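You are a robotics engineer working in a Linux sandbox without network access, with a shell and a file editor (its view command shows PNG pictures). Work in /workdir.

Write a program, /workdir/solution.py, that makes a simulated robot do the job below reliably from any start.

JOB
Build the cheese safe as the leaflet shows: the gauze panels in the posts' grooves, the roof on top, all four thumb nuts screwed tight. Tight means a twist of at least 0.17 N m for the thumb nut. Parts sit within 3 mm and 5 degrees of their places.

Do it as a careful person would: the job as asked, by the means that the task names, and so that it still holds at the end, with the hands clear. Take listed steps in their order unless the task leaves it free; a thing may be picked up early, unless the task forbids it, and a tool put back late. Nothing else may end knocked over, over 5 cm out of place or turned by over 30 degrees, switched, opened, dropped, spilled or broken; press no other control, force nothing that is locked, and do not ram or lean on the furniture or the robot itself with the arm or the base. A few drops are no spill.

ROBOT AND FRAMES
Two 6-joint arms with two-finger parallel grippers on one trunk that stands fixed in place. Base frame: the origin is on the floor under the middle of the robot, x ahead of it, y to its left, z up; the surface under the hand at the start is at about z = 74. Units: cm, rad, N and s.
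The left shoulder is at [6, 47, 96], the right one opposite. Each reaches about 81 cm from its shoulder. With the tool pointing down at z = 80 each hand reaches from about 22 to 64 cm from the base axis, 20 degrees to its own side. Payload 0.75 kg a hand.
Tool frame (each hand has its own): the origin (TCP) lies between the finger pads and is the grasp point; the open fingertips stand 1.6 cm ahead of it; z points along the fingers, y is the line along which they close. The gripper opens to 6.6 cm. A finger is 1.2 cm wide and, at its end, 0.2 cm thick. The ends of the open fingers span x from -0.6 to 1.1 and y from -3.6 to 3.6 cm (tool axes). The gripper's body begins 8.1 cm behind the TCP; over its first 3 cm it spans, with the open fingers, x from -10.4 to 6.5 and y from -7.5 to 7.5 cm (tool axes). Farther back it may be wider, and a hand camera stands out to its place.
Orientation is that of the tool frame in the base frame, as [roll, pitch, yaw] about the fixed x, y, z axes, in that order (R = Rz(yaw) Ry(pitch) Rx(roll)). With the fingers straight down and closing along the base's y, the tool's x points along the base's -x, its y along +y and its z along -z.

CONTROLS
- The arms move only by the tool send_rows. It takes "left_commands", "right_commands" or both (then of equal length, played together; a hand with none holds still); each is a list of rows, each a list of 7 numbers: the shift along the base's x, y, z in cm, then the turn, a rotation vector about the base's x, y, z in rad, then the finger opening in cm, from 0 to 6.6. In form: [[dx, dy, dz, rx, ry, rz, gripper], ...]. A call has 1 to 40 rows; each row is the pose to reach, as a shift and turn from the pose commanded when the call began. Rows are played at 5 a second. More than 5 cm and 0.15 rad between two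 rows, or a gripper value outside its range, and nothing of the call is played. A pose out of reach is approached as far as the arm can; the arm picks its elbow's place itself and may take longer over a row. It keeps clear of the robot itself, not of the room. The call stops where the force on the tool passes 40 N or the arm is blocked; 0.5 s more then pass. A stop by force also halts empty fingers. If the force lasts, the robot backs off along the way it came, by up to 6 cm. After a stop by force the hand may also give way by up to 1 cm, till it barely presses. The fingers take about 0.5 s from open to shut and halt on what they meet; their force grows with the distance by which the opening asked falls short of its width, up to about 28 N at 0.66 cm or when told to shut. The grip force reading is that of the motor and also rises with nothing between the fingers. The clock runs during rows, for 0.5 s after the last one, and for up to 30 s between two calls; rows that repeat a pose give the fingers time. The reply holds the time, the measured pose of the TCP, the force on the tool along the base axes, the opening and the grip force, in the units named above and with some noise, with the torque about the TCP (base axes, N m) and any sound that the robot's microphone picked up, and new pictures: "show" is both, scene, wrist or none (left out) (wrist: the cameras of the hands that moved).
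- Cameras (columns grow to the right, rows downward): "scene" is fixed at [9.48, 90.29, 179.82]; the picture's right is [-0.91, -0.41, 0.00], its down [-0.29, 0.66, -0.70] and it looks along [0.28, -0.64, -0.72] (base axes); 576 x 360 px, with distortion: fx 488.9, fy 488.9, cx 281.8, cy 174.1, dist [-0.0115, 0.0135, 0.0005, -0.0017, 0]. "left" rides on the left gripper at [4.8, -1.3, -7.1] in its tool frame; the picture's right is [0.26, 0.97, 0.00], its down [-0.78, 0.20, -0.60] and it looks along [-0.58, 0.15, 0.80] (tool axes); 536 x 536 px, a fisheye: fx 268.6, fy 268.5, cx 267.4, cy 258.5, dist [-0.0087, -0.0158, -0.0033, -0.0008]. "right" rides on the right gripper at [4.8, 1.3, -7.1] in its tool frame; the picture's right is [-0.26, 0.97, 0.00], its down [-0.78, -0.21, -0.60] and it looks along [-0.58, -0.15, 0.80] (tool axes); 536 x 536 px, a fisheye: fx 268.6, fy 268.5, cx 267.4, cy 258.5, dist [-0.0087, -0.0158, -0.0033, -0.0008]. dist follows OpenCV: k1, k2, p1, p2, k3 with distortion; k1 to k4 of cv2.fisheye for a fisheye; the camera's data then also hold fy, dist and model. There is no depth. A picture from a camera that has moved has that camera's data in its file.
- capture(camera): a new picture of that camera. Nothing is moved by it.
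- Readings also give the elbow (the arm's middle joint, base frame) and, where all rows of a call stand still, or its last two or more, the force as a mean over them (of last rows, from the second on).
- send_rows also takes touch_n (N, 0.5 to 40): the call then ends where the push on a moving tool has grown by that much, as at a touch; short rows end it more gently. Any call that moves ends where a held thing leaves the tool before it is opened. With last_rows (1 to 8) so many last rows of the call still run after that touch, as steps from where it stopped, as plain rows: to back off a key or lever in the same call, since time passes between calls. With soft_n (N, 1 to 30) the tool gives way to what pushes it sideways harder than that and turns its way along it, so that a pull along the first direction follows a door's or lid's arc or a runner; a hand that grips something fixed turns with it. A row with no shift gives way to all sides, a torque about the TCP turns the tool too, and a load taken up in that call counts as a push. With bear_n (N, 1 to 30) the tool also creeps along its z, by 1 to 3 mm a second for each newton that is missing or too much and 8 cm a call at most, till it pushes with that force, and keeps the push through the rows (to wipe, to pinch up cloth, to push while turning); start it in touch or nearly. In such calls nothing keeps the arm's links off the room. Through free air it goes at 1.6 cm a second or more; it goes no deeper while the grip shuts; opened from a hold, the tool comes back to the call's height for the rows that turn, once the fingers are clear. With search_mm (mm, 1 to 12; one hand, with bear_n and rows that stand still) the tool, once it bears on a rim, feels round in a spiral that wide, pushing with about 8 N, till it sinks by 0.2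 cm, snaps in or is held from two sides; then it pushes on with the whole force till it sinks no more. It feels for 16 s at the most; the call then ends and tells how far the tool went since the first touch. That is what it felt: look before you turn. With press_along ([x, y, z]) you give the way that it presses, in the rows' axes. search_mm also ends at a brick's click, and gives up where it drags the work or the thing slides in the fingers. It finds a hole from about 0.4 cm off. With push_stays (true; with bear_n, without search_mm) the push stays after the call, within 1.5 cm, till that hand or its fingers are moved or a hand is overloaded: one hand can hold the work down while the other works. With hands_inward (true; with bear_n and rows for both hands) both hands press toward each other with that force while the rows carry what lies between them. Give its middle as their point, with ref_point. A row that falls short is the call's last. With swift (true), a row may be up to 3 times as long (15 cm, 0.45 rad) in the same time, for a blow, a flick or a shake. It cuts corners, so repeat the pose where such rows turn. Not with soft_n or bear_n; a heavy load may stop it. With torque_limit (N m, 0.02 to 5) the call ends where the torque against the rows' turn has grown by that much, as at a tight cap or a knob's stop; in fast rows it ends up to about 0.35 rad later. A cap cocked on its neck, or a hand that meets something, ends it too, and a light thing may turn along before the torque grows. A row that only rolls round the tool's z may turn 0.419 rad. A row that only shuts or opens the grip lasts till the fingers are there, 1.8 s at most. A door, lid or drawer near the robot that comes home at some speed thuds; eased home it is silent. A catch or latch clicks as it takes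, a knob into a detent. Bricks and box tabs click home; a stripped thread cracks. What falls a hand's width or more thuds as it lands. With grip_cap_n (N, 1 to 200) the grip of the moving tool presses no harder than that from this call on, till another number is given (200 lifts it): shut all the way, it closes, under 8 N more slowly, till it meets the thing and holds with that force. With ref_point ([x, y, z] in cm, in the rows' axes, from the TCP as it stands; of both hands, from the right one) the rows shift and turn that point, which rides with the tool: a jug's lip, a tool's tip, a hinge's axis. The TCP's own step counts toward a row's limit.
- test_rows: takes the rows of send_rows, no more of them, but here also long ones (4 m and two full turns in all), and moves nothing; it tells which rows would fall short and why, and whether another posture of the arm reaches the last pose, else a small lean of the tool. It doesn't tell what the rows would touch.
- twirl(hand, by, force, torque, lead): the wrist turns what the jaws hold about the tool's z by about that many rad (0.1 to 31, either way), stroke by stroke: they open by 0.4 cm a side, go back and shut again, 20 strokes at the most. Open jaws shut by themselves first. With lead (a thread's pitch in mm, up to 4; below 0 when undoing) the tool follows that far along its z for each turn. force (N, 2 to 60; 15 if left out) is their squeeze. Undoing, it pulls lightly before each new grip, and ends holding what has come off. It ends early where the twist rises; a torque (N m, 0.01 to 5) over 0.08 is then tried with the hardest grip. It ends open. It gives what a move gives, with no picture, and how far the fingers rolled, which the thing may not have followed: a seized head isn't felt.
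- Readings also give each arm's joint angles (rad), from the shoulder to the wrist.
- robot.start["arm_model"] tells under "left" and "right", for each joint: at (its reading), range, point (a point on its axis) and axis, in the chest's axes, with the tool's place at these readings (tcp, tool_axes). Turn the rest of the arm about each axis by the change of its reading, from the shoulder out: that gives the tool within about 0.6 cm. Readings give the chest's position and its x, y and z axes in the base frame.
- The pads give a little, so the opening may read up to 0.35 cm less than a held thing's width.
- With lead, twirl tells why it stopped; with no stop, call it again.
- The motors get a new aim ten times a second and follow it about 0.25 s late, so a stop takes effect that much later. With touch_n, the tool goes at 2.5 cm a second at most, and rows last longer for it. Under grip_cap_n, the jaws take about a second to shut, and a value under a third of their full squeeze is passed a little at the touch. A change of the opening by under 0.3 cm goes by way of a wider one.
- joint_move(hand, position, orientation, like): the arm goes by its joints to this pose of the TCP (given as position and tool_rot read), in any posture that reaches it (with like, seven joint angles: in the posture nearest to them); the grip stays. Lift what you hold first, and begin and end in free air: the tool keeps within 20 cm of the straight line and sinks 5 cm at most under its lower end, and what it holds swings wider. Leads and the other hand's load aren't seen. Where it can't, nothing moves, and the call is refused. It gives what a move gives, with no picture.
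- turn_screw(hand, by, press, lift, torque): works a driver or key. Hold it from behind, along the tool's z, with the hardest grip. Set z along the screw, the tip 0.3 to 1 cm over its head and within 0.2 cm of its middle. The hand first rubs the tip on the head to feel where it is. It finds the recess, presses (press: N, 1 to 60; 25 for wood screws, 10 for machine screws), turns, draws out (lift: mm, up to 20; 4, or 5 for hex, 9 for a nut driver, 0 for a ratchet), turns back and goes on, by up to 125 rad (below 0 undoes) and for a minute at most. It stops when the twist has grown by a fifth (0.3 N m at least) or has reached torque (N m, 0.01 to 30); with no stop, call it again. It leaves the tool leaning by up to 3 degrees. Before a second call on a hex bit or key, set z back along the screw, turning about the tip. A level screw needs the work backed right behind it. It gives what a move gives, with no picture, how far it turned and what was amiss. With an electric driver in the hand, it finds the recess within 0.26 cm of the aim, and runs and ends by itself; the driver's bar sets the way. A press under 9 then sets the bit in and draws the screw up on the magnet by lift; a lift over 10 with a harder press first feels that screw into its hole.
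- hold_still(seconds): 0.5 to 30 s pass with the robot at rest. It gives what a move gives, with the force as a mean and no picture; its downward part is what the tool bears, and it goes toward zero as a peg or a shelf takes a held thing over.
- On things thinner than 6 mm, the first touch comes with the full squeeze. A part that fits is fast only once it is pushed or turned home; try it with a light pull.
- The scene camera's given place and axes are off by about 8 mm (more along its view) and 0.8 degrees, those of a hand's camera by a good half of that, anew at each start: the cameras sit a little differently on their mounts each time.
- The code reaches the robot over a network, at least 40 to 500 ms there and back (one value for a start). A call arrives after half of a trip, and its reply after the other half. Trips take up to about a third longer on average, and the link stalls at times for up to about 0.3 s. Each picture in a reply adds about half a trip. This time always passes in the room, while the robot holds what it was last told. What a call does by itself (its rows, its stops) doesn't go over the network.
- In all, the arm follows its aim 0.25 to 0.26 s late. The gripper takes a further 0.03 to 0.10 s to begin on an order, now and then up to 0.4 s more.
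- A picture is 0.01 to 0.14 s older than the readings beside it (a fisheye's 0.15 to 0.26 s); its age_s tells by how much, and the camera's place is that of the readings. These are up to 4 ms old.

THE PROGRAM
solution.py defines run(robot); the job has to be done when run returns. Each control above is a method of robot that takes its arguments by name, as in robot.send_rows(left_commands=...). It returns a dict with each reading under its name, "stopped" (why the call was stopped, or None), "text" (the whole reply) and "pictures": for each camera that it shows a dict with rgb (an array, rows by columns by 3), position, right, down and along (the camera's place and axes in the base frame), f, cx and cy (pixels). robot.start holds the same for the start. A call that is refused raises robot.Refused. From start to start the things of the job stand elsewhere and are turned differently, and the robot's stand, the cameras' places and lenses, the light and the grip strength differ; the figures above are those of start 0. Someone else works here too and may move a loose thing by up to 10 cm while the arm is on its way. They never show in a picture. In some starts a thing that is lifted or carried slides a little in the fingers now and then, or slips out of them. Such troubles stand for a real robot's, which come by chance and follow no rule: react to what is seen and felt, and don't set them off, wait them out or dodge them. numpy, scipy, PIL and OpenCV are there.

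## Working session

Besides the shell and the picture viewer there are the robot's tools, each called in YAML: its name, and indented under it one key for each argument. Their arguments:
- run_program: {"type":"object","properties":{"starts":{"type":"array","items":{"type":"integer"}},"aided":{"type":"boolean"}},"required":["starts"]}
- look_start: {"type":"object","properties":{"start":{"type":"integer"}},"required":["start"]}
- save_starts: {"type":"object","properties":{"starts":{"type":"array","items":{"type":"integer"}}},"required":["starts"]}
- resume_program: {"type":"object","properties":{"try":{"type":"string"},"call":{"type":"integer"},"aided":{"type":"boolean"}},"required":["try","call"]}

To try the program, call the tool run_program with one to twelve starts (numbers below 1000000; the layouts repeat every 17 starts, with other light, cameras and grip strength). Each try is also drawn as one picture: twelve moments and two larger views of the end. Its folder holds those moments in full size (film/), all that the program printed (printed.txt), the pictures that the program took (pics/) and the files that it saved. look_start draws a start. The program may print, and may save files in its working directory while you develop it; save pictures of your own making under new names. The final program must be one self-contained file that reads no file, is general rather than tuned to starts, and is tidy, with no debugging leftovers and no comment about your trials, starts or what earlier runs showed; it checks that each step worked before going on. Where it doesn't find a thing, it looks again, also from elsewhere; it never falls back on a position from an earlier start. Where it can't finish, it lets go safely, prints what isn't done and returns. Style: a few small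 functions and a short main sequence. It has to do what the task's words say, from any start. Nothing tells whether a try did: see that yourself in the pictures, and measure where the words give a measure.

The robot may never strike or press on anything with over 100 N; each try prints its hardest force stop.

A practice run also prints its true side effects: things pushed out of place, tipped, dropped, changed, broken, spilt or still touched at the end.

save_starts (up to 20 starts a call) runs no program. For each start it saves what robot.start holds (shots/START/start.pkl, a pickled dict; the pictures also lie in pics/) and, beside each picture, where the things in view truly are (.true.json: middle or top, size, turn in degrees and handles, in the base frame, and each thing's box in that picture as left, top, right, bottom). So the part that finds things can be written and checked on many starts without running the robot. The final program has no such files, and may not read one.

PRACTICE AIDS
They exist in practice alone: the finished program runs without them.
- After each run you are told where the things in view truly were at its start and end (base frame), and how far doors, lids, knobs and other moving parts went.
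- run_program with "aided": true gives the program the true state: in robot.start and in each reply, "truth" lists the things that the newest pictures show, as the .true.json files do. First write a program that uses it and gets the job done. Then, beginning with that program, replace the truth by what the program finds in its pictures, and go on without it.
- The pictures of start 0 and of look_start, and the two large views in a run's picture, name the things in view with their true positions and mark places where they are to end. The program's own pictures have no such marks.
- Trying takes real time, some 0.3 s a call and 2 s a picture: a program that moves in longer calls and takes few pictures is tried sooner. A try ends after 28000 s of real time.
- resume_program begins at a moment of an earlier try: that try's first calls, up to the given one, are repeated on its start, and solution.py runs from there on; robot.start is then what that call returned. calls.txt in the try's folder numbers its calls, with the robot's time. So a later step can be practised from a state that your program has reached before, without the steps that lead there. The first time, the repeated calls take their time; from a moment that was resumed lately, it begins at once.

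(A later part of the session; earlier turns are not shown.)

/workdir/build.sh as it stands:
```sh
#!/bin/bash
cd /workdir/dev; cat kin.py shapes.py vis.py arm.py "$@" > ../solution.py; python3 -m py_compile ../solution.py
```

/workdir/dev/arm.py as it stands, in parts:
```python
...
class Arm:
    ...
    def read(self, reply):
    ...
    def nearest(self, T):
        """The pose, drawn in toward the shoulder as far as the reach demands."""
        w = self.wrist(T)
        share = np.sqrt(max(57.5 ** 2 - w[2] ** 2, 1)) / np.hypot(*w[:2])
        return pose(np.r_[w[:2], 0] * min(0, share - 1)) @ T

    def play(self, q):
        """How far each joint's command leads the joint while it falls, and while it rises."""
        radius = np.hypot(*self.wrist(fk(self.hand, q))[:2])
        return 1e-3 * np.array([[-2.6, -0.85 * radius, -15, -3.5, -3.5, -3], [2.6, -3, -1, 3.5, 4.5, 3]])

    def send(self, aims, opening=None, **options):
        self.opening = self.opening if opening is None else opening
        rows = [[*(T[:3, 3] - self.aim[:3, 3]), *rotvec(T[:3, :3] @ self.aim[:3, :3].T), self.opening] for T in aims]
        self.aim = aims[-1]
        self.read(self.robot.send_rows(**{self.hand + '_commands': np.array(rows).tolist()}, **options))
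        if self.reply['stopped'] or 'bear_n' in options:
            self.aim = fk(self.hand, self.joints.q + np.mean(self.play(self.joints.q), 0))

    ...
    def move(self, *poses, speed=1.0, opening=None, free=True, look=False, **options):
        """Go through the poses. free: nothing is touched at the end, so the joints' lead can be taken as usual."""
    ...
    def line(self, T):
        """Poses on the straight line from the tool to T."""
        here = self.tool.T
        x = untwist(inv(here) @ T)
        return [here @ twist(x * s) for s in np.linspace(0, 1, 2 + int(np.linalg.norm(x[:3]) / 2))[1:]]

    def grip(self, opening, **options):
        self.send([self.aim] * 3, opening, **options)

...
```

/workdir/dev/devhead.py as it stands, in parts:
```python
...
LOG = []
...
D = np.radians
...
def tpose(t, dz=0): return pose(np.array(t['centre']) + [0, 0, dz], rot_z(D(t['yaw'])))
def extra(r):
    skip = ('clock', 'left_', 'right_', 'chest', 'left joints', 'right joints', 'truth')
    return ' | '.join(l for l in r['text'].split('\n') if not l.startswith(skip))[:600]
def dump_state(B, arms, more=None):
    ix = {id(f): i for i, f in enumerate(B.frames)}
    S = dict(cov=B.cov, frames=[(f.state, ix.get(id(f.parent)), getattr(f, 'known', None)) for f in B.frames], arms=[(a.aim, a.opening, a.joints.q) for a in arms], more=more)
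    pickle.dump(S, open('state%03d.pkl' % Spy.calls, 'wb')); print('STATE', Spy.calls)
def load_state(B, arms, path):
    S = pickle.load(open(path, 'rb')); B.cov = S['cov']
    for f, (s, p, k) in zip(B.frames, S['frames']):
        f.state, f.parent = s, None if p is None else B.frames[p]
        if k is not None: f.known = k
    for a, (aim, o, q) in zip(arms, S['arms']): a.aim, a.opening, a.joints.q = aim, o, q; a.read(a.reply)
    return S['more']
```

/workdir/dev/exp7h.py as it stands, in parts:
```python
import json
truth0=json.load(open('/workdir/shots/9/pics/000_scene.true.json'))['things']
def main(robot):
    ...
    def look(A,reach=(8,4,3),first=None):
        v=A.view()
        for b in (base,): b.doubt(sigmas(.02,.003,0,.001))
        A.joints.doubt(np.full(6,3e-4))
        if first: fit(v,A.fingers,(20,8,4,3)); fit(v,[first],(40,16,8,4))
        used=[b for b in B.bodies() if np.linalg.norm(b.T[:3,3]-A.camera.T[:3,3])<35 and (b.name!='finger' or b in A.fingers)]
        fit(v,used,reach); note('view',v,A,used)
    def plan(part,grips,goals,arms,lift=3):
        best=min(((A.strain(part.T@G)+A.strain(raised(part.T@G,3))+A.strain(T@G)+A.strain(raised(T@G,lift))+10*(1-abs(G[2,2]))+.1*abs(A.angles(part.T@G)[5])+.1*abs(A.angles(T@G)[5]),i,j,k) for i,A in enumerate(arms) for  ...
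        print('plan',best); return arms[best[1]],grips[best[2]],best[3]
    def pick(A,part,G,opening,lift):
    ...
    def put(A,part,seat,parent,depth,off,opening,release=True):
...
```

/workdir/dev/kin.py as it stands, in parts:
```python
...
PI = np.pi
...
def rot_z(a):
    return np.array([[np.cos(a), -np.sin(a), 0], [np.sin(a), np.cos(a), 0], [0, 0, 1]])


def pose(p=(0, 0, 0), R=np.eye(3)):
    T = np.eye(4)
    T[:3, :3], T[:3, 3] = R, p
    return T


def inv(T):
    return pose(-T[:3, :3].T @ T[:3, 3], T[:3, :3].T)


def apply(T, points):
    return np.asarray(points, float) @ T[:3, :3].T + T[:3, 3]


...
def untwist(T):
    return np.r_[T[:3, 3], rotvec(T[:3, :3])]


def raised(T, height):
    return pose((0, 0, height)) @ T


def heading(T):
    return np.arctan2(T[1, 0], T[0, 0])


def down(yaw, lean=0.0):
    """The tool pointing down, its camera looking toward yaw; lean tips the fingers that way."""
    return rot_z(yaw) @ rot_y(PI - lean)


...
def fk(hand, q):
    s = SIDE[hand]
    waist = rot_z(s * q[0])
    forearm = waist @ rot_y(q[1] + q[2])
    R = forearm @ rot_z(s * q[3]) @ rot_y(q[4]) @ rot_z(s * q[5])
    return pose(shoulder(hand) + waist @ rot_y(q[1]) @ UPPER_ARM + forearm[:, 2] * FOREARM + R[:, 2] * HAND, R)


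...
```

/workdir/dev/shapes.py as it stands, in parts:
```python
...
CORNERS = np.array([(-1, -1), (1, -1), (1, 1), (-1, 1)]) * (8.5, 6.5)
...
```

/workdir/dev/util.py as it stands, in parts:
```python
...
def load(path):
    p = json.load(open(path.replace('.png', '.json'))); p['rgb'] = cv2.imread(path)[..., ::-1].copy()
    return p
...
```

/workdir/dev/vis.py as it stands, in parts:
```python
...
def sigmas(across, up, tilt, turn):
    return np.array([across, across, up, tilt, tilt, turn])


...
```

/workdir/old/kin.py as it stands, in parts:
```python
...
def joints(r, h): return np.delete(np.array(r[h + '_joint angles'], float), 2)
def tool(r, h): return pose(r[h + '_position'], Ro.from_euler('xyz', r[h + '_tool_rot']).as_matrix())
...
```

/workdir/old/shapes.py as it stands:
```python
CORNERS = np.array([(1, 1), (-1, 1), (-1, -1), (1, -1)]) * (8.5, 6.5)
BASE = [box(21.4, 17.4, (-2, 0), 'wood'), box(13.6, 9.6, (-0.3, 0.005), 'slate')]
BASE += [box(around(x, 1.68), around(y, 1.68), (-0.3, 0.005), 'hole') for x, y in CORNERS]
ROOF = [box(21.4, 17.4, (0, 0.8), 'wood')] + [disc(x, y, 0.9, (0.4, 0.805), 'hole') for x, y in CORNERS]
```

View /workdir/pics/m.png

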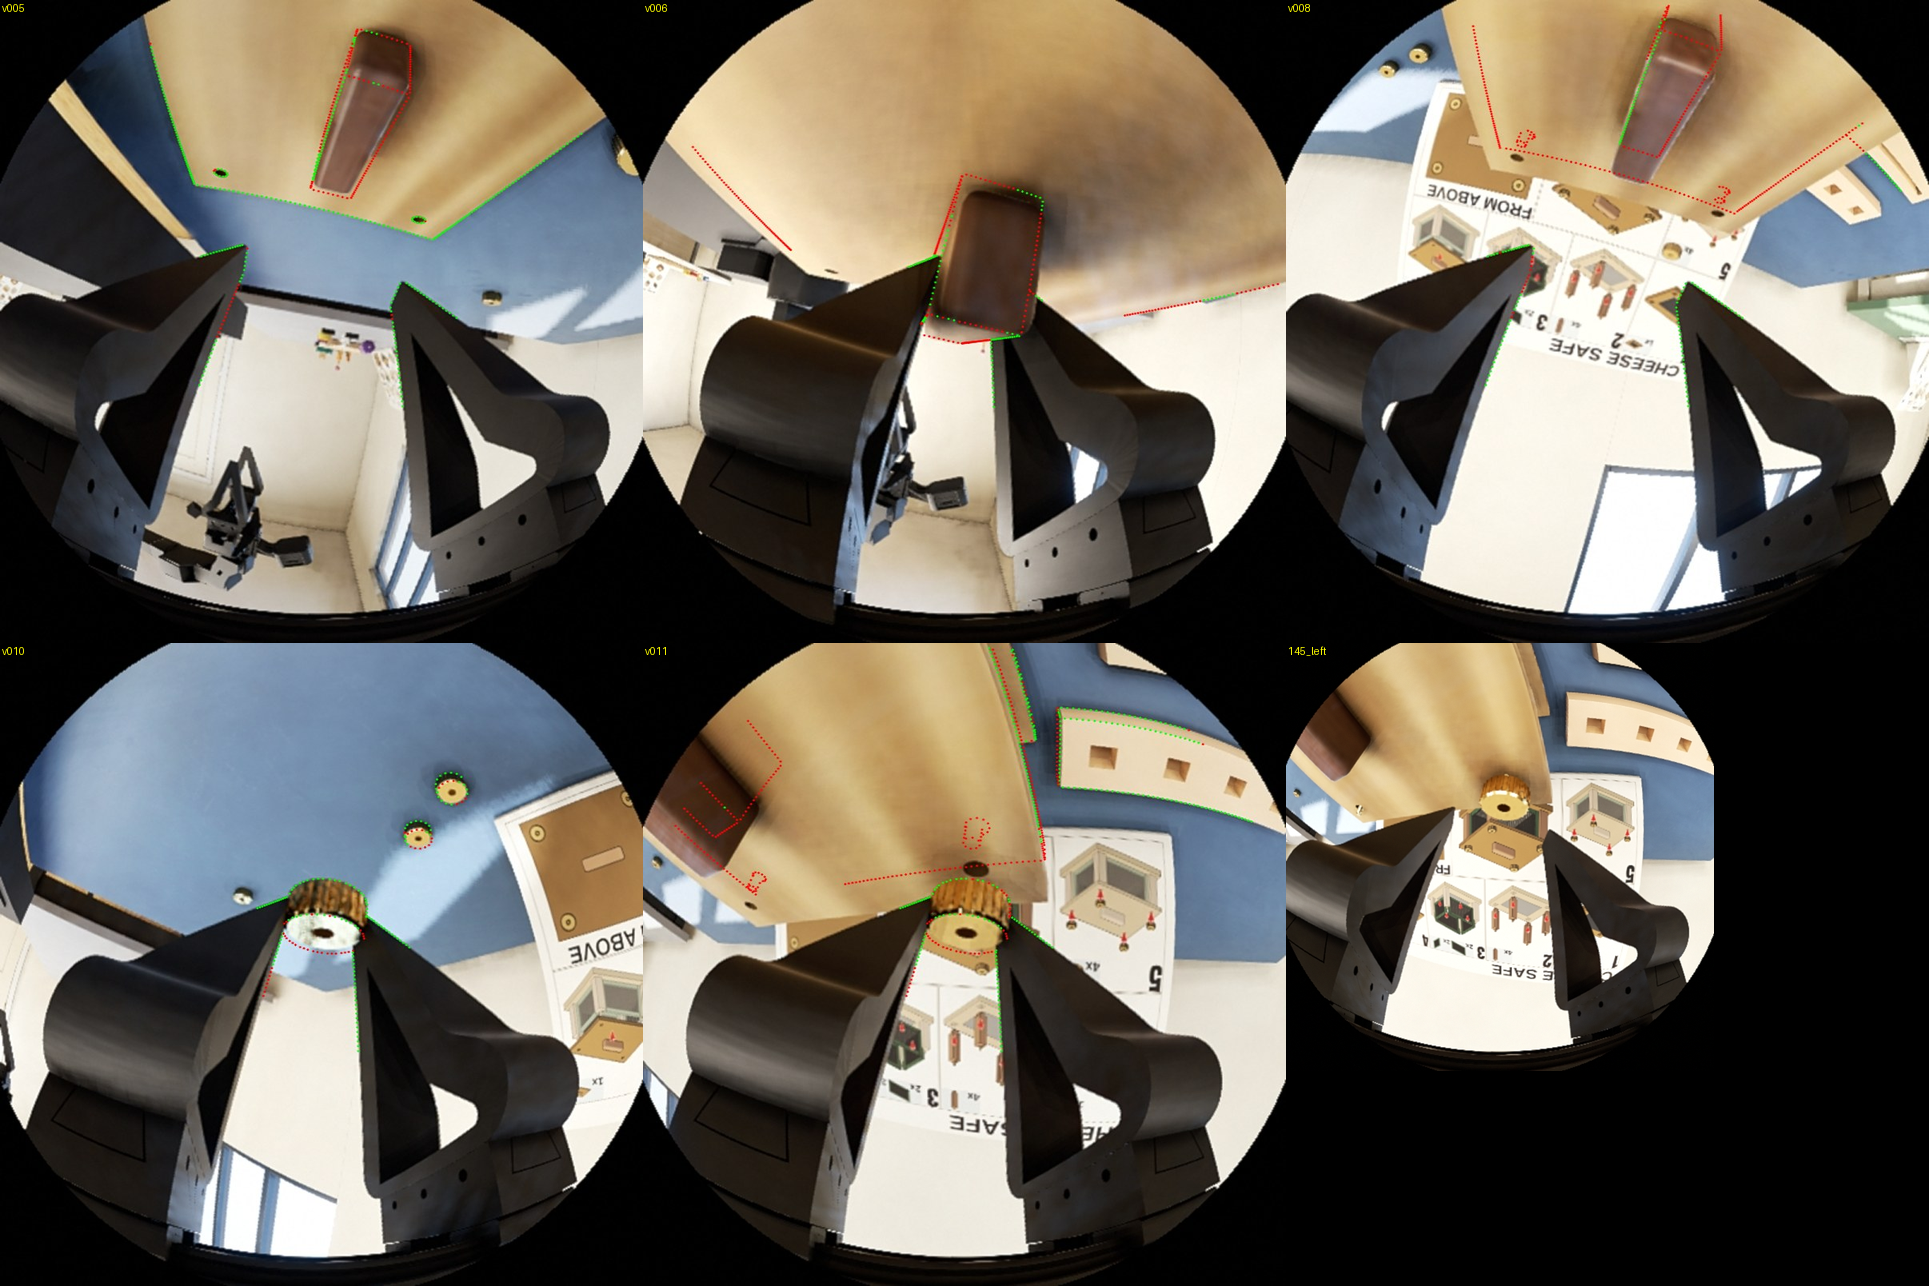

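```bash
cd /workdir; tail -4 runs/009_start9/calls.txt | cut -c1-200; cat > dev/exp8.py <<'E'
    load_state(B,[L,R],'/workdir/runs/009_start9/state029.pkl')
    for A in (L,R): A.aim=fk(A.hand,A.joints.q+np.mean(A.play(A.joints.q),0)); A.opening=4.5
    nut=nuts[3]; S=base.T@pose(np.r_[CORNERS[0],11.3]); nut.put(S,base,sigmas(.1,.05,.01,0))
    roof.put(base.T@pose((0,0,9.8)),base,sigmas(.1,.03,.002,.01))
    az=np.arctan2(S[1,3]-47,S[0,3]-6); T=pose(S[:3,3]+[0,0,1.6+.25],down(az))
    L.move(raised(L.tool.T,3),raised(T,4),look=True); look(L)
    L.move(raised(pose(nut.T[:3,3]+[0,0,1.85],down(az)),1.5),look=True); look(L)
    T=pose(nut.T[:3,3]+[0,0,1.85],down(az)); L.move(*L.line(T),speed=.2,opening=3.4); print(untwist(inv(T)@L.tool.T))
    def tell(): print([t for t in L.reply['truth'] if 'nut' in t['name'] and t['centre'][2]>80 or 'base' in t['name'] or 'roof' in t['name']])
    for by in (4,20,31,31):
        t=time.time(); c=L.reply['clock']; L.read(robot.twirl(hand='left',by=by,force=15,torque=.22,lead=1)); print('twirl',by,round(time.time()-t),L.reply['clock']-c,untwist(inv(T)@L.tool.T),L.gap,L.reply['left_contact_force'],extra(L.reply),L.reply['stopped'])
        print({k:v for k,v in L.reply.items() if k not in ('text','truth','pictures') and not k.startswith(('left_','right_','chest'))})
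        L.aim=L.tool.T; L.opening=L.gap; L.send([L.aim],show='wrist'); tell()
    L.aim=fk('left',L.joints.q); L.move(*L.line(raised(L.tool.T,5)),look=True); tell()
E
./build.sh devhead.py exp7h.py exp8.py
```

```text
107 364.5 s send_rows
108 365.3 s send_rows
109 366.8 s send_rows
110 368.6 s send_rows
```

resume_program:
  try: "009_start9"
  call: 110
  aided: true

```text
start 9: the program ran to its end; ended at 392 s after 12 calls; force stops 0; side effects: none; picture: runs/010_start9/film.png
truly, at the start (base frame, cm): cheese safe base middle [38.7, 16.8, 75.0], turned -174.0 degrees; corner post middle [50.5, 47.4, 81.0], turned -92.0 degrees; corner post middle [50.3, 41.9, 81.0], turned -92.0 degrees; corner post middle [50.1, 36.4, 81.0], turned -92.0 degrees; corner post middle [49.9, 30.9, 81.0], turned -92.0 degrees; short gauze panel middle [25.9, 39.6, 79.3], turned -88.0 degrees; long gauze panel middle [30.7, 39.8, 79.3], turned -88.0 degrees; short gauze panel middle [35.5, 40.0, 79.3], turned -88.0 degrees; long gauze panel middle [40.3, 40.1, 79.3], turned -88.0 degrees; cheese safe roof middle [29.5, -15.1, 75.9], turned -98.0 degrees; thumb nut middle [56.0, -10.3, 74.6], turned -16.0 degrees; thumb nut middle [50.7, -33.1, 74.6], turned 157.0 degrees; thumb nut middle [53.2, -5.0, 74.6], turned 65.0 degrees; thumb nut middle [43.5, -5.9, 74.6], turned 90.0 degrees; panel holder middle [33.1, 39.9, 75.1], turned -88.0 degrees; post holder middle [50.2, 39.1, 75.0], turned -92.0 degrees
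truly, at the end (base frame, cm): cheese safe base middle [39.9, 13.4, 75.0], turned 175.0 degrees; corner post middle [47.8, 6.1, 81.0], turned 85.0 degrees; corner post middle [30.9, 7.5, 81.0], turned -5.0 degrees; corner post middle [32.0, 20.5, 81.0], turned -95.0 degrees; corner post middle [48.9, 19.1, 81.0], turned 175.0 degrees; short gauze panel middle [31.4, 14.0, 80.8], turned -95.0 degrees; long gauze panel middle [40.5, 19.8, 80.8], turned -5.0 degrees; short gauze panel middle [48.3, 12.6, 80.8], turned -95.0 degrees; long gauze panel middle [42.6, -7.2, 75.5], turned 93.0 degrees; cheese safe roof middle [29.5, -15.1, 75.9], turned -98.0 degrees; thumb nut middle [56.0, -10.3, 74.6], turned -16.0 degrees; thumb nut middle [50.7, -33.1, 74.6], turned 157.0 degrees; thumb nut middle [53.2, -5.0, 74.6], turned 65.0 degrees; thumb nut middle [43.5, -6.0, 74.6], turned 90.0 degrees; leaflet middle [67.7, 17.6, 87.3], turned -89.0 degrees; post holder middle [50.0, 39.2, 75.0], turned -92.0 degrees
base', 'centre': [39.9, 13.4, 75.0], 'size': [21.4, 17.4, 2.0], 'yaw': 175.0, 'tilt': 0, 'foot_top_z': [74.0, 76.0]}, {'name': 'cheese safe roof', 'centre': [29.5, -15.1, 75.9], 'size': [21.4, 17.4, 3.8], 'yaw': -98.0, 'tilt': 0, 'foot_top_z': [74.0, 77.8]}]
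  STOP c6 the jaws are shut, and hold nothing
twirl 20 2 2.2000000000000455 [ 0.014 -0.101  0.109  0.003  0.005  0.002] 0.0 [0.0, -0.2, 3.1] fingers rolled: 0.0 | strokes: 0 | stopped: the jaws are shut, and hold nothing the jaws are shut, and hold nothing
{'stopped': 'the jaws are shut, and hold nothing', 'clock': 383.6, 'fingers rolled': 0.0, 'strokes': 0}
[{'name': 'cheese safe base', 'centre': [39.9, 13.4, 75.0], 'size': [21.4, 17.4, 2.0], 'yaw': 175.0, 'tilt': 0, 'foot_top_z': [74.0, 76.0]}, {'name': 'cheese safe roof', 'centre': [29.5, -15.1, 75.9], 'size': [21.4, 17.4, 3.8], 'yaw': -98.0, 'tilt': 0, 'foot_top_z': [74.0, 77.8]}]
  STOP c8 the jaws are shut, and hold nothing
twirl 31 1 2.1000000000000227 [ 0.037 -0.102  0.159  0.003  0.005  0.002] 0.0 [-1.2, 0.9, 2.8] fingers rolled: 0.0 | strokes: 0 | stopped: the jaws are shut, and hold nothing the jaws are shut, and hold nothing
{'stopped': 'the jaws are shut, and hold nothing', 'clock': 386.5, 'fingers rolled': 0.0, 'strokes': 0}
[{'name': 'cheese safe base', 'centre': [39.9, 13.4, 75.0], 'size': [21.4, 17.4, 2.0], 'yaw': 175.0, 'tilt': 0, 'foot_top_z': [74.0, 76.0]}, {'name': 'cheese safe roof', 'centre': [29.5, -15.1, 75.9], 'size': [21.4, 17.4, 3.8], 'yaw': -98.0, 'tilt': 0, 'foot_top_z': [74.0, 77.8]}]
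  STOP c10 the jaws are shut, and hold nothing
twirl 31 2 2.1000000000000227 [ 0.024 -0.099  0.204  0.005  0.007  0.002] 0.0 [-1.3, 1.2, 2.7] fingers rolled: 0.0 | strokes: 0 | stopped: the jaws are shut, and hold nothing the jaws are shut, and hold nothing
{'stopped': 'the jaws are shut, and hold nothing', 'clock': 389.5, 'fingers rolled': 0.0, 'strokes': 0}
[{'name': 'cheese safe base', 'centre': [39.9, 13.4, 75.0], 'size': [21.4, 17.4, 2.0], 'yaw': 175.0, 'tilt': 0, 'foot_top_z': [74.0, 76.0]}, {'name': 'cheese safe roof', 'centre': [29.5, -15.1, 75.9], 'size': [21.4, 17.4, 3.8], 'yaw': -98.0, 'tilt': 0, 'foot_top_z': [74.0, 77.8]}]
[{'name': 'cheese safe base', 'centre': [39.9, 13.4, 75.0], 'size': [21.4, 17.4, 2.0], 'yaw': 175.0, 'tilt': 0, 'foot_top_z': [74.0, 76.0]}, {'name': 'cheese safe roof', 'centre': [29.5, -15.1, 75.9], 'size': [21.4, 17.4, 3.8], 'yaw': -98.0, 'tilt': 0, 'foot_top_z': [74.0, 77.8]}]
calls 12 real 30 in calls 29
```

```bash
cd /workdir
sed 's#shots/9/#shots/7/#' dev/exp7h.py > dev/exp9h.py; python3 - <<'E'
import json
T=json.load(open('/workdir/shots/7/pics/000_scene.true.json'))['things']
for t in T: print(t['name'],t['centre'],t['yaw'])
import pickle
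L=pickle.load(open('/workdir/runs/008_start9/log.pkl','rb'))
print([t for l in L if l['kind']=='call' for t in (l['reply'].get('truth') or []) if 'leaf' in t['name']][0])
E
cat > dev/exp9.py <<'E'
    R.move(pose([25,-40,100],down(0)))
    c=base.T[:3,3]; az=np.arctan2(c[1]-47,c[0]-6)
    L.move(pose([30,25,102],down(az)))
    for k,(d,yaw,lean) in enumerate((((-3,0,22),0,0),((0,0,22),120,10),((0,0,22),-120,10))):
        L.move(pose(c+rot_z(az)@d,down(az+D(yaw),D(lean))),look=True); look(L,(12,6,4,3),first=base if k==0 else None)
    print(L.joints.state)
    nut=min(nuts,key=lambda n:n.T[0,3]); post=posts[0]
    seats=[pose((0,0,10.6),rot_z(a*PI/6)) for a in range(12)]
    A,G,j=plan(nut,[pose((0,0,.85),down(a*PI/6,D(l)))@pose((-.3,0,-1.1)) for a in range(12) for l in (30,)],[post.T@s for s in seats],[L])
    pick(A,nut,G,4.5,17); put(A,nut,seats[j],post,.8,(0,0,0),4.5,False)
    def tell(): print([(t['name'],t['centre'],t['yaw'],t['foot_top_z']) for t in L.reply['truth'] if 'nut' in t['name'] and t['centre'][2]>80 or 'base' in t['name'] or 'post h' in t['name']])
    A.grip(4.5); A.move(*A.line(raised(A.tool.T,3)),look=True); tell()
    S=post.T@pose((0,0,11.3)); nut.put(S,post,sigmas(.1,.05,.01,0))
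    az=np.arctan2(S[1,3]-47,S[0,3]-6)
    L.move(raised(pose(nut.T[:3,3]+[0,0,1.85],down(az)),2),look=True); look(L)
    T=pose(nut.T[:3,3]+[0,0,1.85],down(az)); L.move(*L.line(T),speed=.2,opening=3.4); print(untwist(inv(T)@L.tool.T))
    for by in (4,31,31,31,31):
        t=time.time(); c=L.reply['clock']; L.read(robot.twirl(hand='left',by=by,force=15,torque=.22,lead=1)); print('twirl',by,round(time.time()-t),L.reply['clock']-c,untwist(inv(T)@L.tool.T),L.gap,L.reply['left_contact_force'],extra(L.reply))
        st=L.reply['stopped']; L.aim=L.tool.T; L.opening=L.gap; L.send([L.aim],show='wrist'); tell()
        if by>4 and abs(LOG[-2]['reply']['fingers rolled'])<20: break
    dump_state(B,[L,R])
    L.aim=fk('left',L.joints.q); L.move(*L.line(raised(L.tool.T,5)),L.nearest(raised(L.tool.T,10)),opening=4.5,look=True); tell()
    for k,d in ((None,(-6,-10)),(None,(8,0)),(None,(0,8))):
        k=min(range(4),key=lambda k:(base.T@np.r_[CORNERS[k],0,1])[0]) if d[0]<=0 and d[1]<0 else min(range(4),key=lambda k:-(base.T@np.r_[CORNERS[k],0,1])[1])
        S=lambda:apply(base.T,np.r_[CORNERS[k],0]); az=np.arctan2(S()[1]-47,S()[0]-6); yaw=heading(base.T); yaw+=np.round((az-yaw)/(PI/2))*PI/2
        at=lambda p:pose(p,down(yaw))@pose((-.32,0,-1.567))
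        L.move(L.nearest(at(S()+[0,0,16])),at(S()+[0,0,4]),opening=0,look=True); look(L); tell()
        L.move(*L.line(at(S()+[0,0,-.75])),speed=.3); p=S()+[0,0,-.75]; print('in',untwist(inv(at(p))@L.tool.T),L.reply['left_contact_force'])
        before=base.T; L.move(*L.line(at(p+np.r_[d,0])),speed=.4,look=True); print('dragged',k,S(),d,apply(L.tool.T,(.32,0,1.567)),L.reply['left_contact_force']); tell()
        L.move(*L.line(raised(L.tool.T,8)),look=True); tell()
        t=[t for t in L.reply['truth'] if 'base' in t['name']][0]; base.put(tpose(t,1),None,sigmas(.3,.03,.001,.03)); look(L); print('base',untwist(before),untwist(base.T))
E
./build.sh devhead.py exp9h.py exp9.py
```

```text
cheese safe base [45.8, 17.9, 75.0] 120.0
corner post [58.8, 52.5, 81.0] -82.0
corner post [59.5, 47.1, 81.0] -82.0
corner post [60.3, 41.6, 81.0] -82.0
corner post [61.1, 36.2, 81.0] -82.0
short gauze panel [31.4, 50.1, 79.3] -93.0
long gauze panel [36.2, 49.9, 79.3] -93.0
short gauze panel [41.0, 49.7, 79.3] -93.0
long gauze panel [45.8, 49.5, 79.3] -93.0
cheese safe roof [40.1, -15.7, 75.9] -81.0
thumb nut [58.9, -23.2, 74.6] -79.0
thumb nut [63.3, 29.8, 74.6] 100.0
thumb nut [29.1, 9.5, 74.6] -26.0
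thumb nut [62.8, -12.4, 74.6] 77.0
panel holder [38.6, 49.8, 75.1] -93.0
post holder [59.9, 44.4, 75.0] -82.0
{'name': 'leaflet', 'centre': [67.7, 17.6, 87.3], 'size': [42.0, 19.3, 26.5], 'yaw': -89.0, 'tilt': 0, 'foot_top_z': [74.0, 100.5]}
```

run_program:
  starts: [7]
  aided: true

```text
start 7: the program ran to its end; ended at 136 s after 34 calls; force stops 0; side effects: none; picture: runs/011_start7/film.png
truly, at the start (base frame, cm): cheese safe base middle [45.8, 17.9, 75.0], turned 120.0 degrees; corner post middle [58.8, 52.5, 81.0], turned -82.0 degrees; corner post middle [59.5, 47.1, 81.0], turned -82.0 degrees; corner post middle [60.3, 41.6, 81.0], turned -82.0 degrees; corner post middle [61.1, 36.2, 81.0], turned -82.0 degrees; short gauze panel middle [31.4, 50.1, 79.3], turned -93.0 degrees; long gauze panel middle [36.2, 49.9, 79.3], turned -93.0 degrees; short gauze panel middle [41.0, 49.7, 79.3], turned -93.0 degrees; long gauze panel middle [45.8, 49.5, 79.3], turned -93.0 degrees; cheese safe roof middle [40.1, -15.7, 75.9], turned -81.0 degrees; thumb nut middle [58.9, -23.2, 74.6], turned -79.0 degrees; thumb nut middle [63.3, 29.8, 74.6], turned 100.0 degrees; thumb nut middle [29.1, 9.5, 74.6], turned -26.0 degrees; thumb nut middle [62.8, -12.4, 74.6], turned 77.0 degrees; panel holder middle [38.6, 49.8, 75.1], turned -93.0 degrees; post holder middle [59.9, 44.4, 75.0], turned -82.0 degrees
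truly, at the end (base frame, cm): cheese safe base middle [45.0, 20.2, 75.0], turned 130.0 degrees; corner post middle [58.7, 52.5, 81.0], turned -82.0 degrees; corner post middle [59.6, 47.1, 81.0], turned -82.0 degrees; corner post middle [60.3, 41.6, 81.0], turned -82.0 degrees; corner post middle [61.1, 36.2, 81.0], turned -82.0 degrees; short gauze panel middle [31.4, 50.1, 79.3], turned -93.0 degrees; long gauze panel middle [36.2, 49.9, 79.3], turned -93.0 degrees; short gauze panel middle [41.0, 49.7, 79.3], turned -93.0 degrees; long gauze panel middle [45.8, 49.5, 79.3], turned -93.0 degrees; cheese safe roof middle [40.1, -15.7, 75.9], turned -81.0 degrees; thumb nut middle [58.9, -23.2, 74.6], turned -79.0 degrees; thumb nut middle [63.3, 29.8, 74.6], turned 100.0 degrees; thumb nut middle [55.7, 65.1, 74.6], turned -65.0 degrees; thumb nut middle [62.8, -12.4, 74.6], turned 77.0 degrees; panel holder middle [38.6, 49.8, 75.1], turned -93.0 degrees; post holder middle [59.9, 44.4, 75.0], turned -82.0 degrees
], -82.0, [74.0, 76.0])]
STATE 21
[('cheese safe base', [45.8, 17.9, 75.0], 120.0, [74.0, 76.0]), ('post holder', [59.9, 44.4, 75.0], -82.0, [74.0, 76.0])]
  v007 c23 l finger:0.00/7 finger:0.20/15 base:0.97/256 nut:0.07/15 post:0.17/12
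[('cheese safe base', [45.8, 17.9, 75.0], 120.0, [74.0, 76.0]), ('post holder', [59.9, 44.4, 75.0], -82.0, [74.0, 76.0])]
in [ 0.015  0.113  0.062 -0.001  0.006  0.001] [-0.4, 0.7, 4.8]
dragged 2 [36.585 21.487 76.005] (-6, -10) [31.379 11.956 75.621] [-3.0, 16.3, 8.4]
[('cheese safe base', [41.5, 13.6, 75.0], 148.0, [74.0, 76.0]), ('post holder', [59.9, 44.4, 75.0], -82.0, [74.0, 76.0])]
[('cheese safe base', [41.4, 13.5, 75.0], 149.0, [74.0, 76.0])]
  v008 c26 l finger:0.00/7 finger:0.00/15 base:0.97/300
base [46.414 17.258 76.001  0.001 -0.001  2.083] [41.922 13.066 76.013 -0.    -0.     2.575]
  v009 c27 l finger:0.00/7 finger:0.07/15 base:0.99/284 nh:0.75/57 post:0.00/6 panel:0.00/7
[('cheese safe base', [41.4, 13.5, 75.0], 149.0, [74.0, 76.0]), ('post holder', [59.9, 44.4, 75.0], -82.0, [74.0, 76.0])]
in [ 0.102 -0.16   0.024  0.003  0.004  0.007] [-1.8, 0.8, 5.2]
dragged 1 [38.159 23.189 76.02 ] (8, 0) [45.724 22.927 75.424] [-19.4, 7.9, 8.6]
[('cheese safe base', [45.3, 12.7, 75.0], 130.0, [74.0, 76.0]), ('post holder', [59.9, 44.4, 75.0], -82.0, [74.0, 76.0])]
[('cheese safe base', [45.3, 12.7, 75.0], 129.0, [74.0, 76.0]), ('post holder', [59.9, 44.4, 75.0], -82.0, [74.0, 76.0])]
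  v010 c30 l finger:0.00/7 finger:0.13/15 base:0.76/281 ph:0.83/69 nh:0.00/27 post:0.13/23 post:0.18/34
base [41.898 13.163 76.021 -0.    -0.     2.581] [45.718 12.229 75.995 -0.    -0.     2.248]
  v011 c31 l finger:0.00/7 finger:0.13/15 base:0.99/281 ph:0.53/80 post:0.44/9 post:0.36/39
[('cheese safe base', [45.3, 12.7, 75.0], 129.0, [74.0, 76.0]), ('post holder', [59.9, 44.4, 75.0], -82.0, [74.0, 76.0])]
in [-0.084  0.098  0.009  0.004  0.002 -0.002] [-12.3, 8.5, 5.0]
dragged 1 [45.481 22.941 75.998] (0, 8) [45.556 30.549 75.412] [4.7, -7.6, -4.6]
[('cheese safe base', [45.1, 20.0, 75.0], 129.0, [74.0, 76.0]), ('post holder', [59.9, 44.4, 75.0], -82.0, [74.0, 76.0])]
[('cheese safe base', [45.0, 20.2, 75.0], 130.0, [74.0, 76.0]), ('post holder', [59.9, 44.4, 75.0], -82.0, [74.0, 76.0])]
  v012 c34 l finger:0.14/7 finger:0.13/15 base:0.57/262 ph:0.77/88 nh:0.00/79 post:0.00/4 post:0.24/38 post:0.09/81 panel:0.05/39
base [45.736 12.244 76.    -0.     0.     2.247] [45.432 19.904 76.005 -0.     0.     2.275]
calls 34 real 174 in calls 169
```

```bash
cd /workdir; cat runs/011_start7/printed.txt | cut -c1-330
```

```text
  v000 c3 l finger:0.98/50 finger:0.98/45 base:1.00/303 nut:0.74/27
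  v001 c4 l finger:1.00/50 finger:1.00/45 base:0.99/303
  v002 c6 l finger:0.82/50 finger:0.93/45 base:1.00/317
[-0.001 -0.015  0.022  0.05  -0.068 -0.012]
plan (np.float64(1.5276178481907512), 0, 10, 5)
  v003 c7 l finger:1.00/49 finger:1.00/47 base:0.70/183 nut:0.50/58
grasp err [-0.019  0.092  0.015 -0.003  0.003 -0.004]
gap 2.28 28.6
  v004 c10 l finger:1.00/6 finger:0.77/48 base:0.84/171 nut:0.26/66
grip [-0.259 -0.186  0.025 -0.004  0.007 -0.008] 2.28
  v005 c11 l finger:0.67/6 finger:0.84/49 ph:0.64/112 nut:0.15/66 post:0.04/182 post:0.04/159 post:0.11/115 post:0.00/1
grip [ 0.682 -0.315  1.829 -1.325 -2.309  0.345]
before [-0.24  -0.098  1.282 -0.004  0.002 -0.009]
entered [ 0.216 -0.371  0.757 -0.02  -0.012  0.001] [4.0, 0.0, 12.3] 
[('cheese safe base', [45.8, 17.9, 75.0], 120.0, [74.0, 76.0]), ('post holder', [59.9, 44.4, 75.0], -82.0, [74.0, 76.0])]
  v006 c16 l finger:1.00/49 finger:1.00/47 ph:0.12/156 nh:0.32/72 nut:0.00/6 nut:0.04/57 post:0.01/110 post:0.04/135 post:0.08/109 post:0.26/69 panel:0.50/24
[-0.019 -0.107  0.029 -0.001 -0.002  0.   ]
  STOP c18 the grip shut on nothing
twirl 4 16 13.599999999999994 [ 0.073 -0.081  0.344 -0.005  0.001 -0.013] 0.01 [-1.6, -0.3, -0.7] fingers rolled: 0.0 | strokes: 1 | stopped: the grip shut on nothing
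[('cheese safe base', [45.8, 17.9, 75.0], 120.0, [74.0, 76.0]), ('post holder', [59.9, 44.4, 75.0], -82.0, [74.0, 76.0])]
  STOP c20 the jaws are shut, and hold nothing
twirl 31 2 2.299999999999997 [ 0.074 -0.092  0.336 -0.005  0.003 -0.012] 0.01 [-1.1, -1.4, 1.1] fingers rolled: 0.0 | strokes: 0 | stopped: the jaws are shut, and hold nothing
[('cheese safe base', [45.8, 17.9, 75.0], 120.0, [74.0, 76.0]), ('post holder', [59.9, 44.4, 75.0], -82.0, [74.0, 76.0])]
STATE 21
[('cheese safe base', [45.8, 17.9, 75.0], 120.0, [74.0, 76.0]), ('post holder', [59.9, 44.4, 75.0], -82.0, [74.0, 76.0])]
  v007 c23 l finger:0.00/7 finger:0.20/15 base:0.97/256 nut:0.07/15 post:0.17/12
[('cheese safe base', [45.8, 17.9, 75.0], 120.0, [74.0, 76.0]), ('post holder', [59.9, 44.4, 75.0], -82.0, [74.0, 76.0])]
in [ 0.015  0.113  0.062 -0.001  0.006  0.001] [-0.4, 0.7, 4.8]
dragged 2 [36.585 21.487 76.005] (-6, -10) [31.379 11.956 75.621] [-3.0, 16.3, 8.4]
[('cheese safe base', [41.5, 13.6, 75.0], 148.0, [74.0, 76.0]), ('post holder', [59.9, 44.4, 75.0], -82.0, [74.0, 76.0])]
[('cheese safe base', [41.4, 13.5, 75.0], 149.0, [74.0, 76.0])]
  v008 c26 l finger:0.00/7 finger:0.00/15 base:0.97/300
base [46.414 17.258 76.001  0.001 -0.001  2.083] [41.922 13.066 76.013 -0.    -0.     2.575]
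  v009 c27 l finger:0.00/7 finger:0.07/15 base:0.99/284 nh:0.75/57 post:0.00/6 panel:0.00/7
[('cheese safe base', [41.4, 13.5, 75.0], 149.0, [74.0, 76.0]), ('post holder', [59.9, 44.4, 75.0], -82.0, [74.0, 76.0])]
in [ 0.102 -0.16   0.024  0.003  0.004  0.007] [-1.8, 0.8, 5.2]
dragged 1 [38.159 23.189 76.02 ] (8, 0) [45.724 22.927 75.424] [-19.4, 7.9, 8.6]
[('cheese safe base', [45.3, 12.7, 75.0], 130.0, [74.0, 76.0]), ('post holder', [59.9, 44.4, 75.0], -82.0, [74.0, 76.0])]
[('cheese safe base', [45.3, 12.7, 75.0], 129.0, [74.0, 76.0]), ('post holder', [59.9, 44.4, 75.0], -82.0, [74.0, 76.0])]
  v010 c30 l finger:0.00/7 finger:0.13/15 base:0.76/281 ph:0.83/69 nh:0.00/27 post:0.13/23 post:0.18/34
base [41.898 13.163 76.021 -0.    -0.     2.581] [45.718 12.229 75.995 -0.    -0.     2.248]
  v011 c31 l finger:0.00/7 finger:0.13/15 base:0.99/281 ph:0.53/80 post:0.44/9 post:0.36/39
[('cheese safe base', [45.3, 12.7, 75.0], 129.0, [74.0, 76.0]), ('post holder', [59.9, 44.4, 75.0], -82.0, [74.0, 76.0])]
in [-0.084  0.098  0.009  0.004  0.002 -0.002] [-12.3, 8.5, 5.0]
dragged 1 [45.481 22.941 75.998] (0, 8) [45.556 30.549 75.412] [4.7, -7.6, -4.6]
[('cheese safe base', [45.1, 20.0, 75.0], 129.0, [74.0, 76.0]), ('post holder', [59.9, 44.4, 75.0], -82.0, [74.0, 76.0])]
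[('cheese safe base', [45.0, 20.2, 75.0], 130.0, [74.0, 76.0]), ('post holder', [59.9, 44.4, 75.0], -82.0, [74.0, 76.0])]
  v012 c34 l finger:0.14/7 finger:0.13/15 base:0.57/262 ph:0.77/88 nh:0.00/79 post:0.00/4 post:0.24/38 post:0.09/81 panel:0.05/39
base [45.736 12.244 76.    -0.     0.     2.247] [45.432 19.904 76.005 -0.     0.     2.275]
calls 34 real 174 in calls 169
```

```bash
cd /workdir; ls; cat build.sh; wc -l dev/*.py; ls runs shots
```

```text
__pycache__
build.sh
dev
old
pics
runs
shots
solution.py
start0
#!/bin/bash
cd /workdir/dev; cat kin.py shapes.py vis.py arm.py "$@" > ../solution.py; python3 -m py_compile ../solution.py
  119 dev/arm.py
   50 dev/devhead.py
   42 dev/exp2.py
   34 dev/exp3.py
   20 dev/exp4.py
   55 dev/exp5.py
   60 dev/exp6.py
   16 dev/exp7.py
   41 dev/exp7h.py
   14 dev/exp8.py
   31 dev/exp9.py
   41 dev/exp9h.py
   19 dev/exphead.py
   94 dev/kin.py
   18 dev/mont.py
   66 dev/shapes.py
   17 dev/t1.py
   10 dev/t10.py
   21 dev/t2.py
   24 dev/t3.py
   18 dev/t4.py
   31 dev/t5.py
   44 dev/t6.py
   20 dev/t7.py
   10 dev/t8.py
   32 dev/t9.py
   33 dev/util.py
  264 dev/vis.py
   27 dev/vis0.py
 1271 total
runs:
002_start0
003_start1
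003_start2
004_start3
005_start19
006_start19
007_start9
008_start9
009_start9
010_start9
011_start7

shots:
0
1
10
11
12
13
14
15
16
2
3
4
5
6
7
8
9
```

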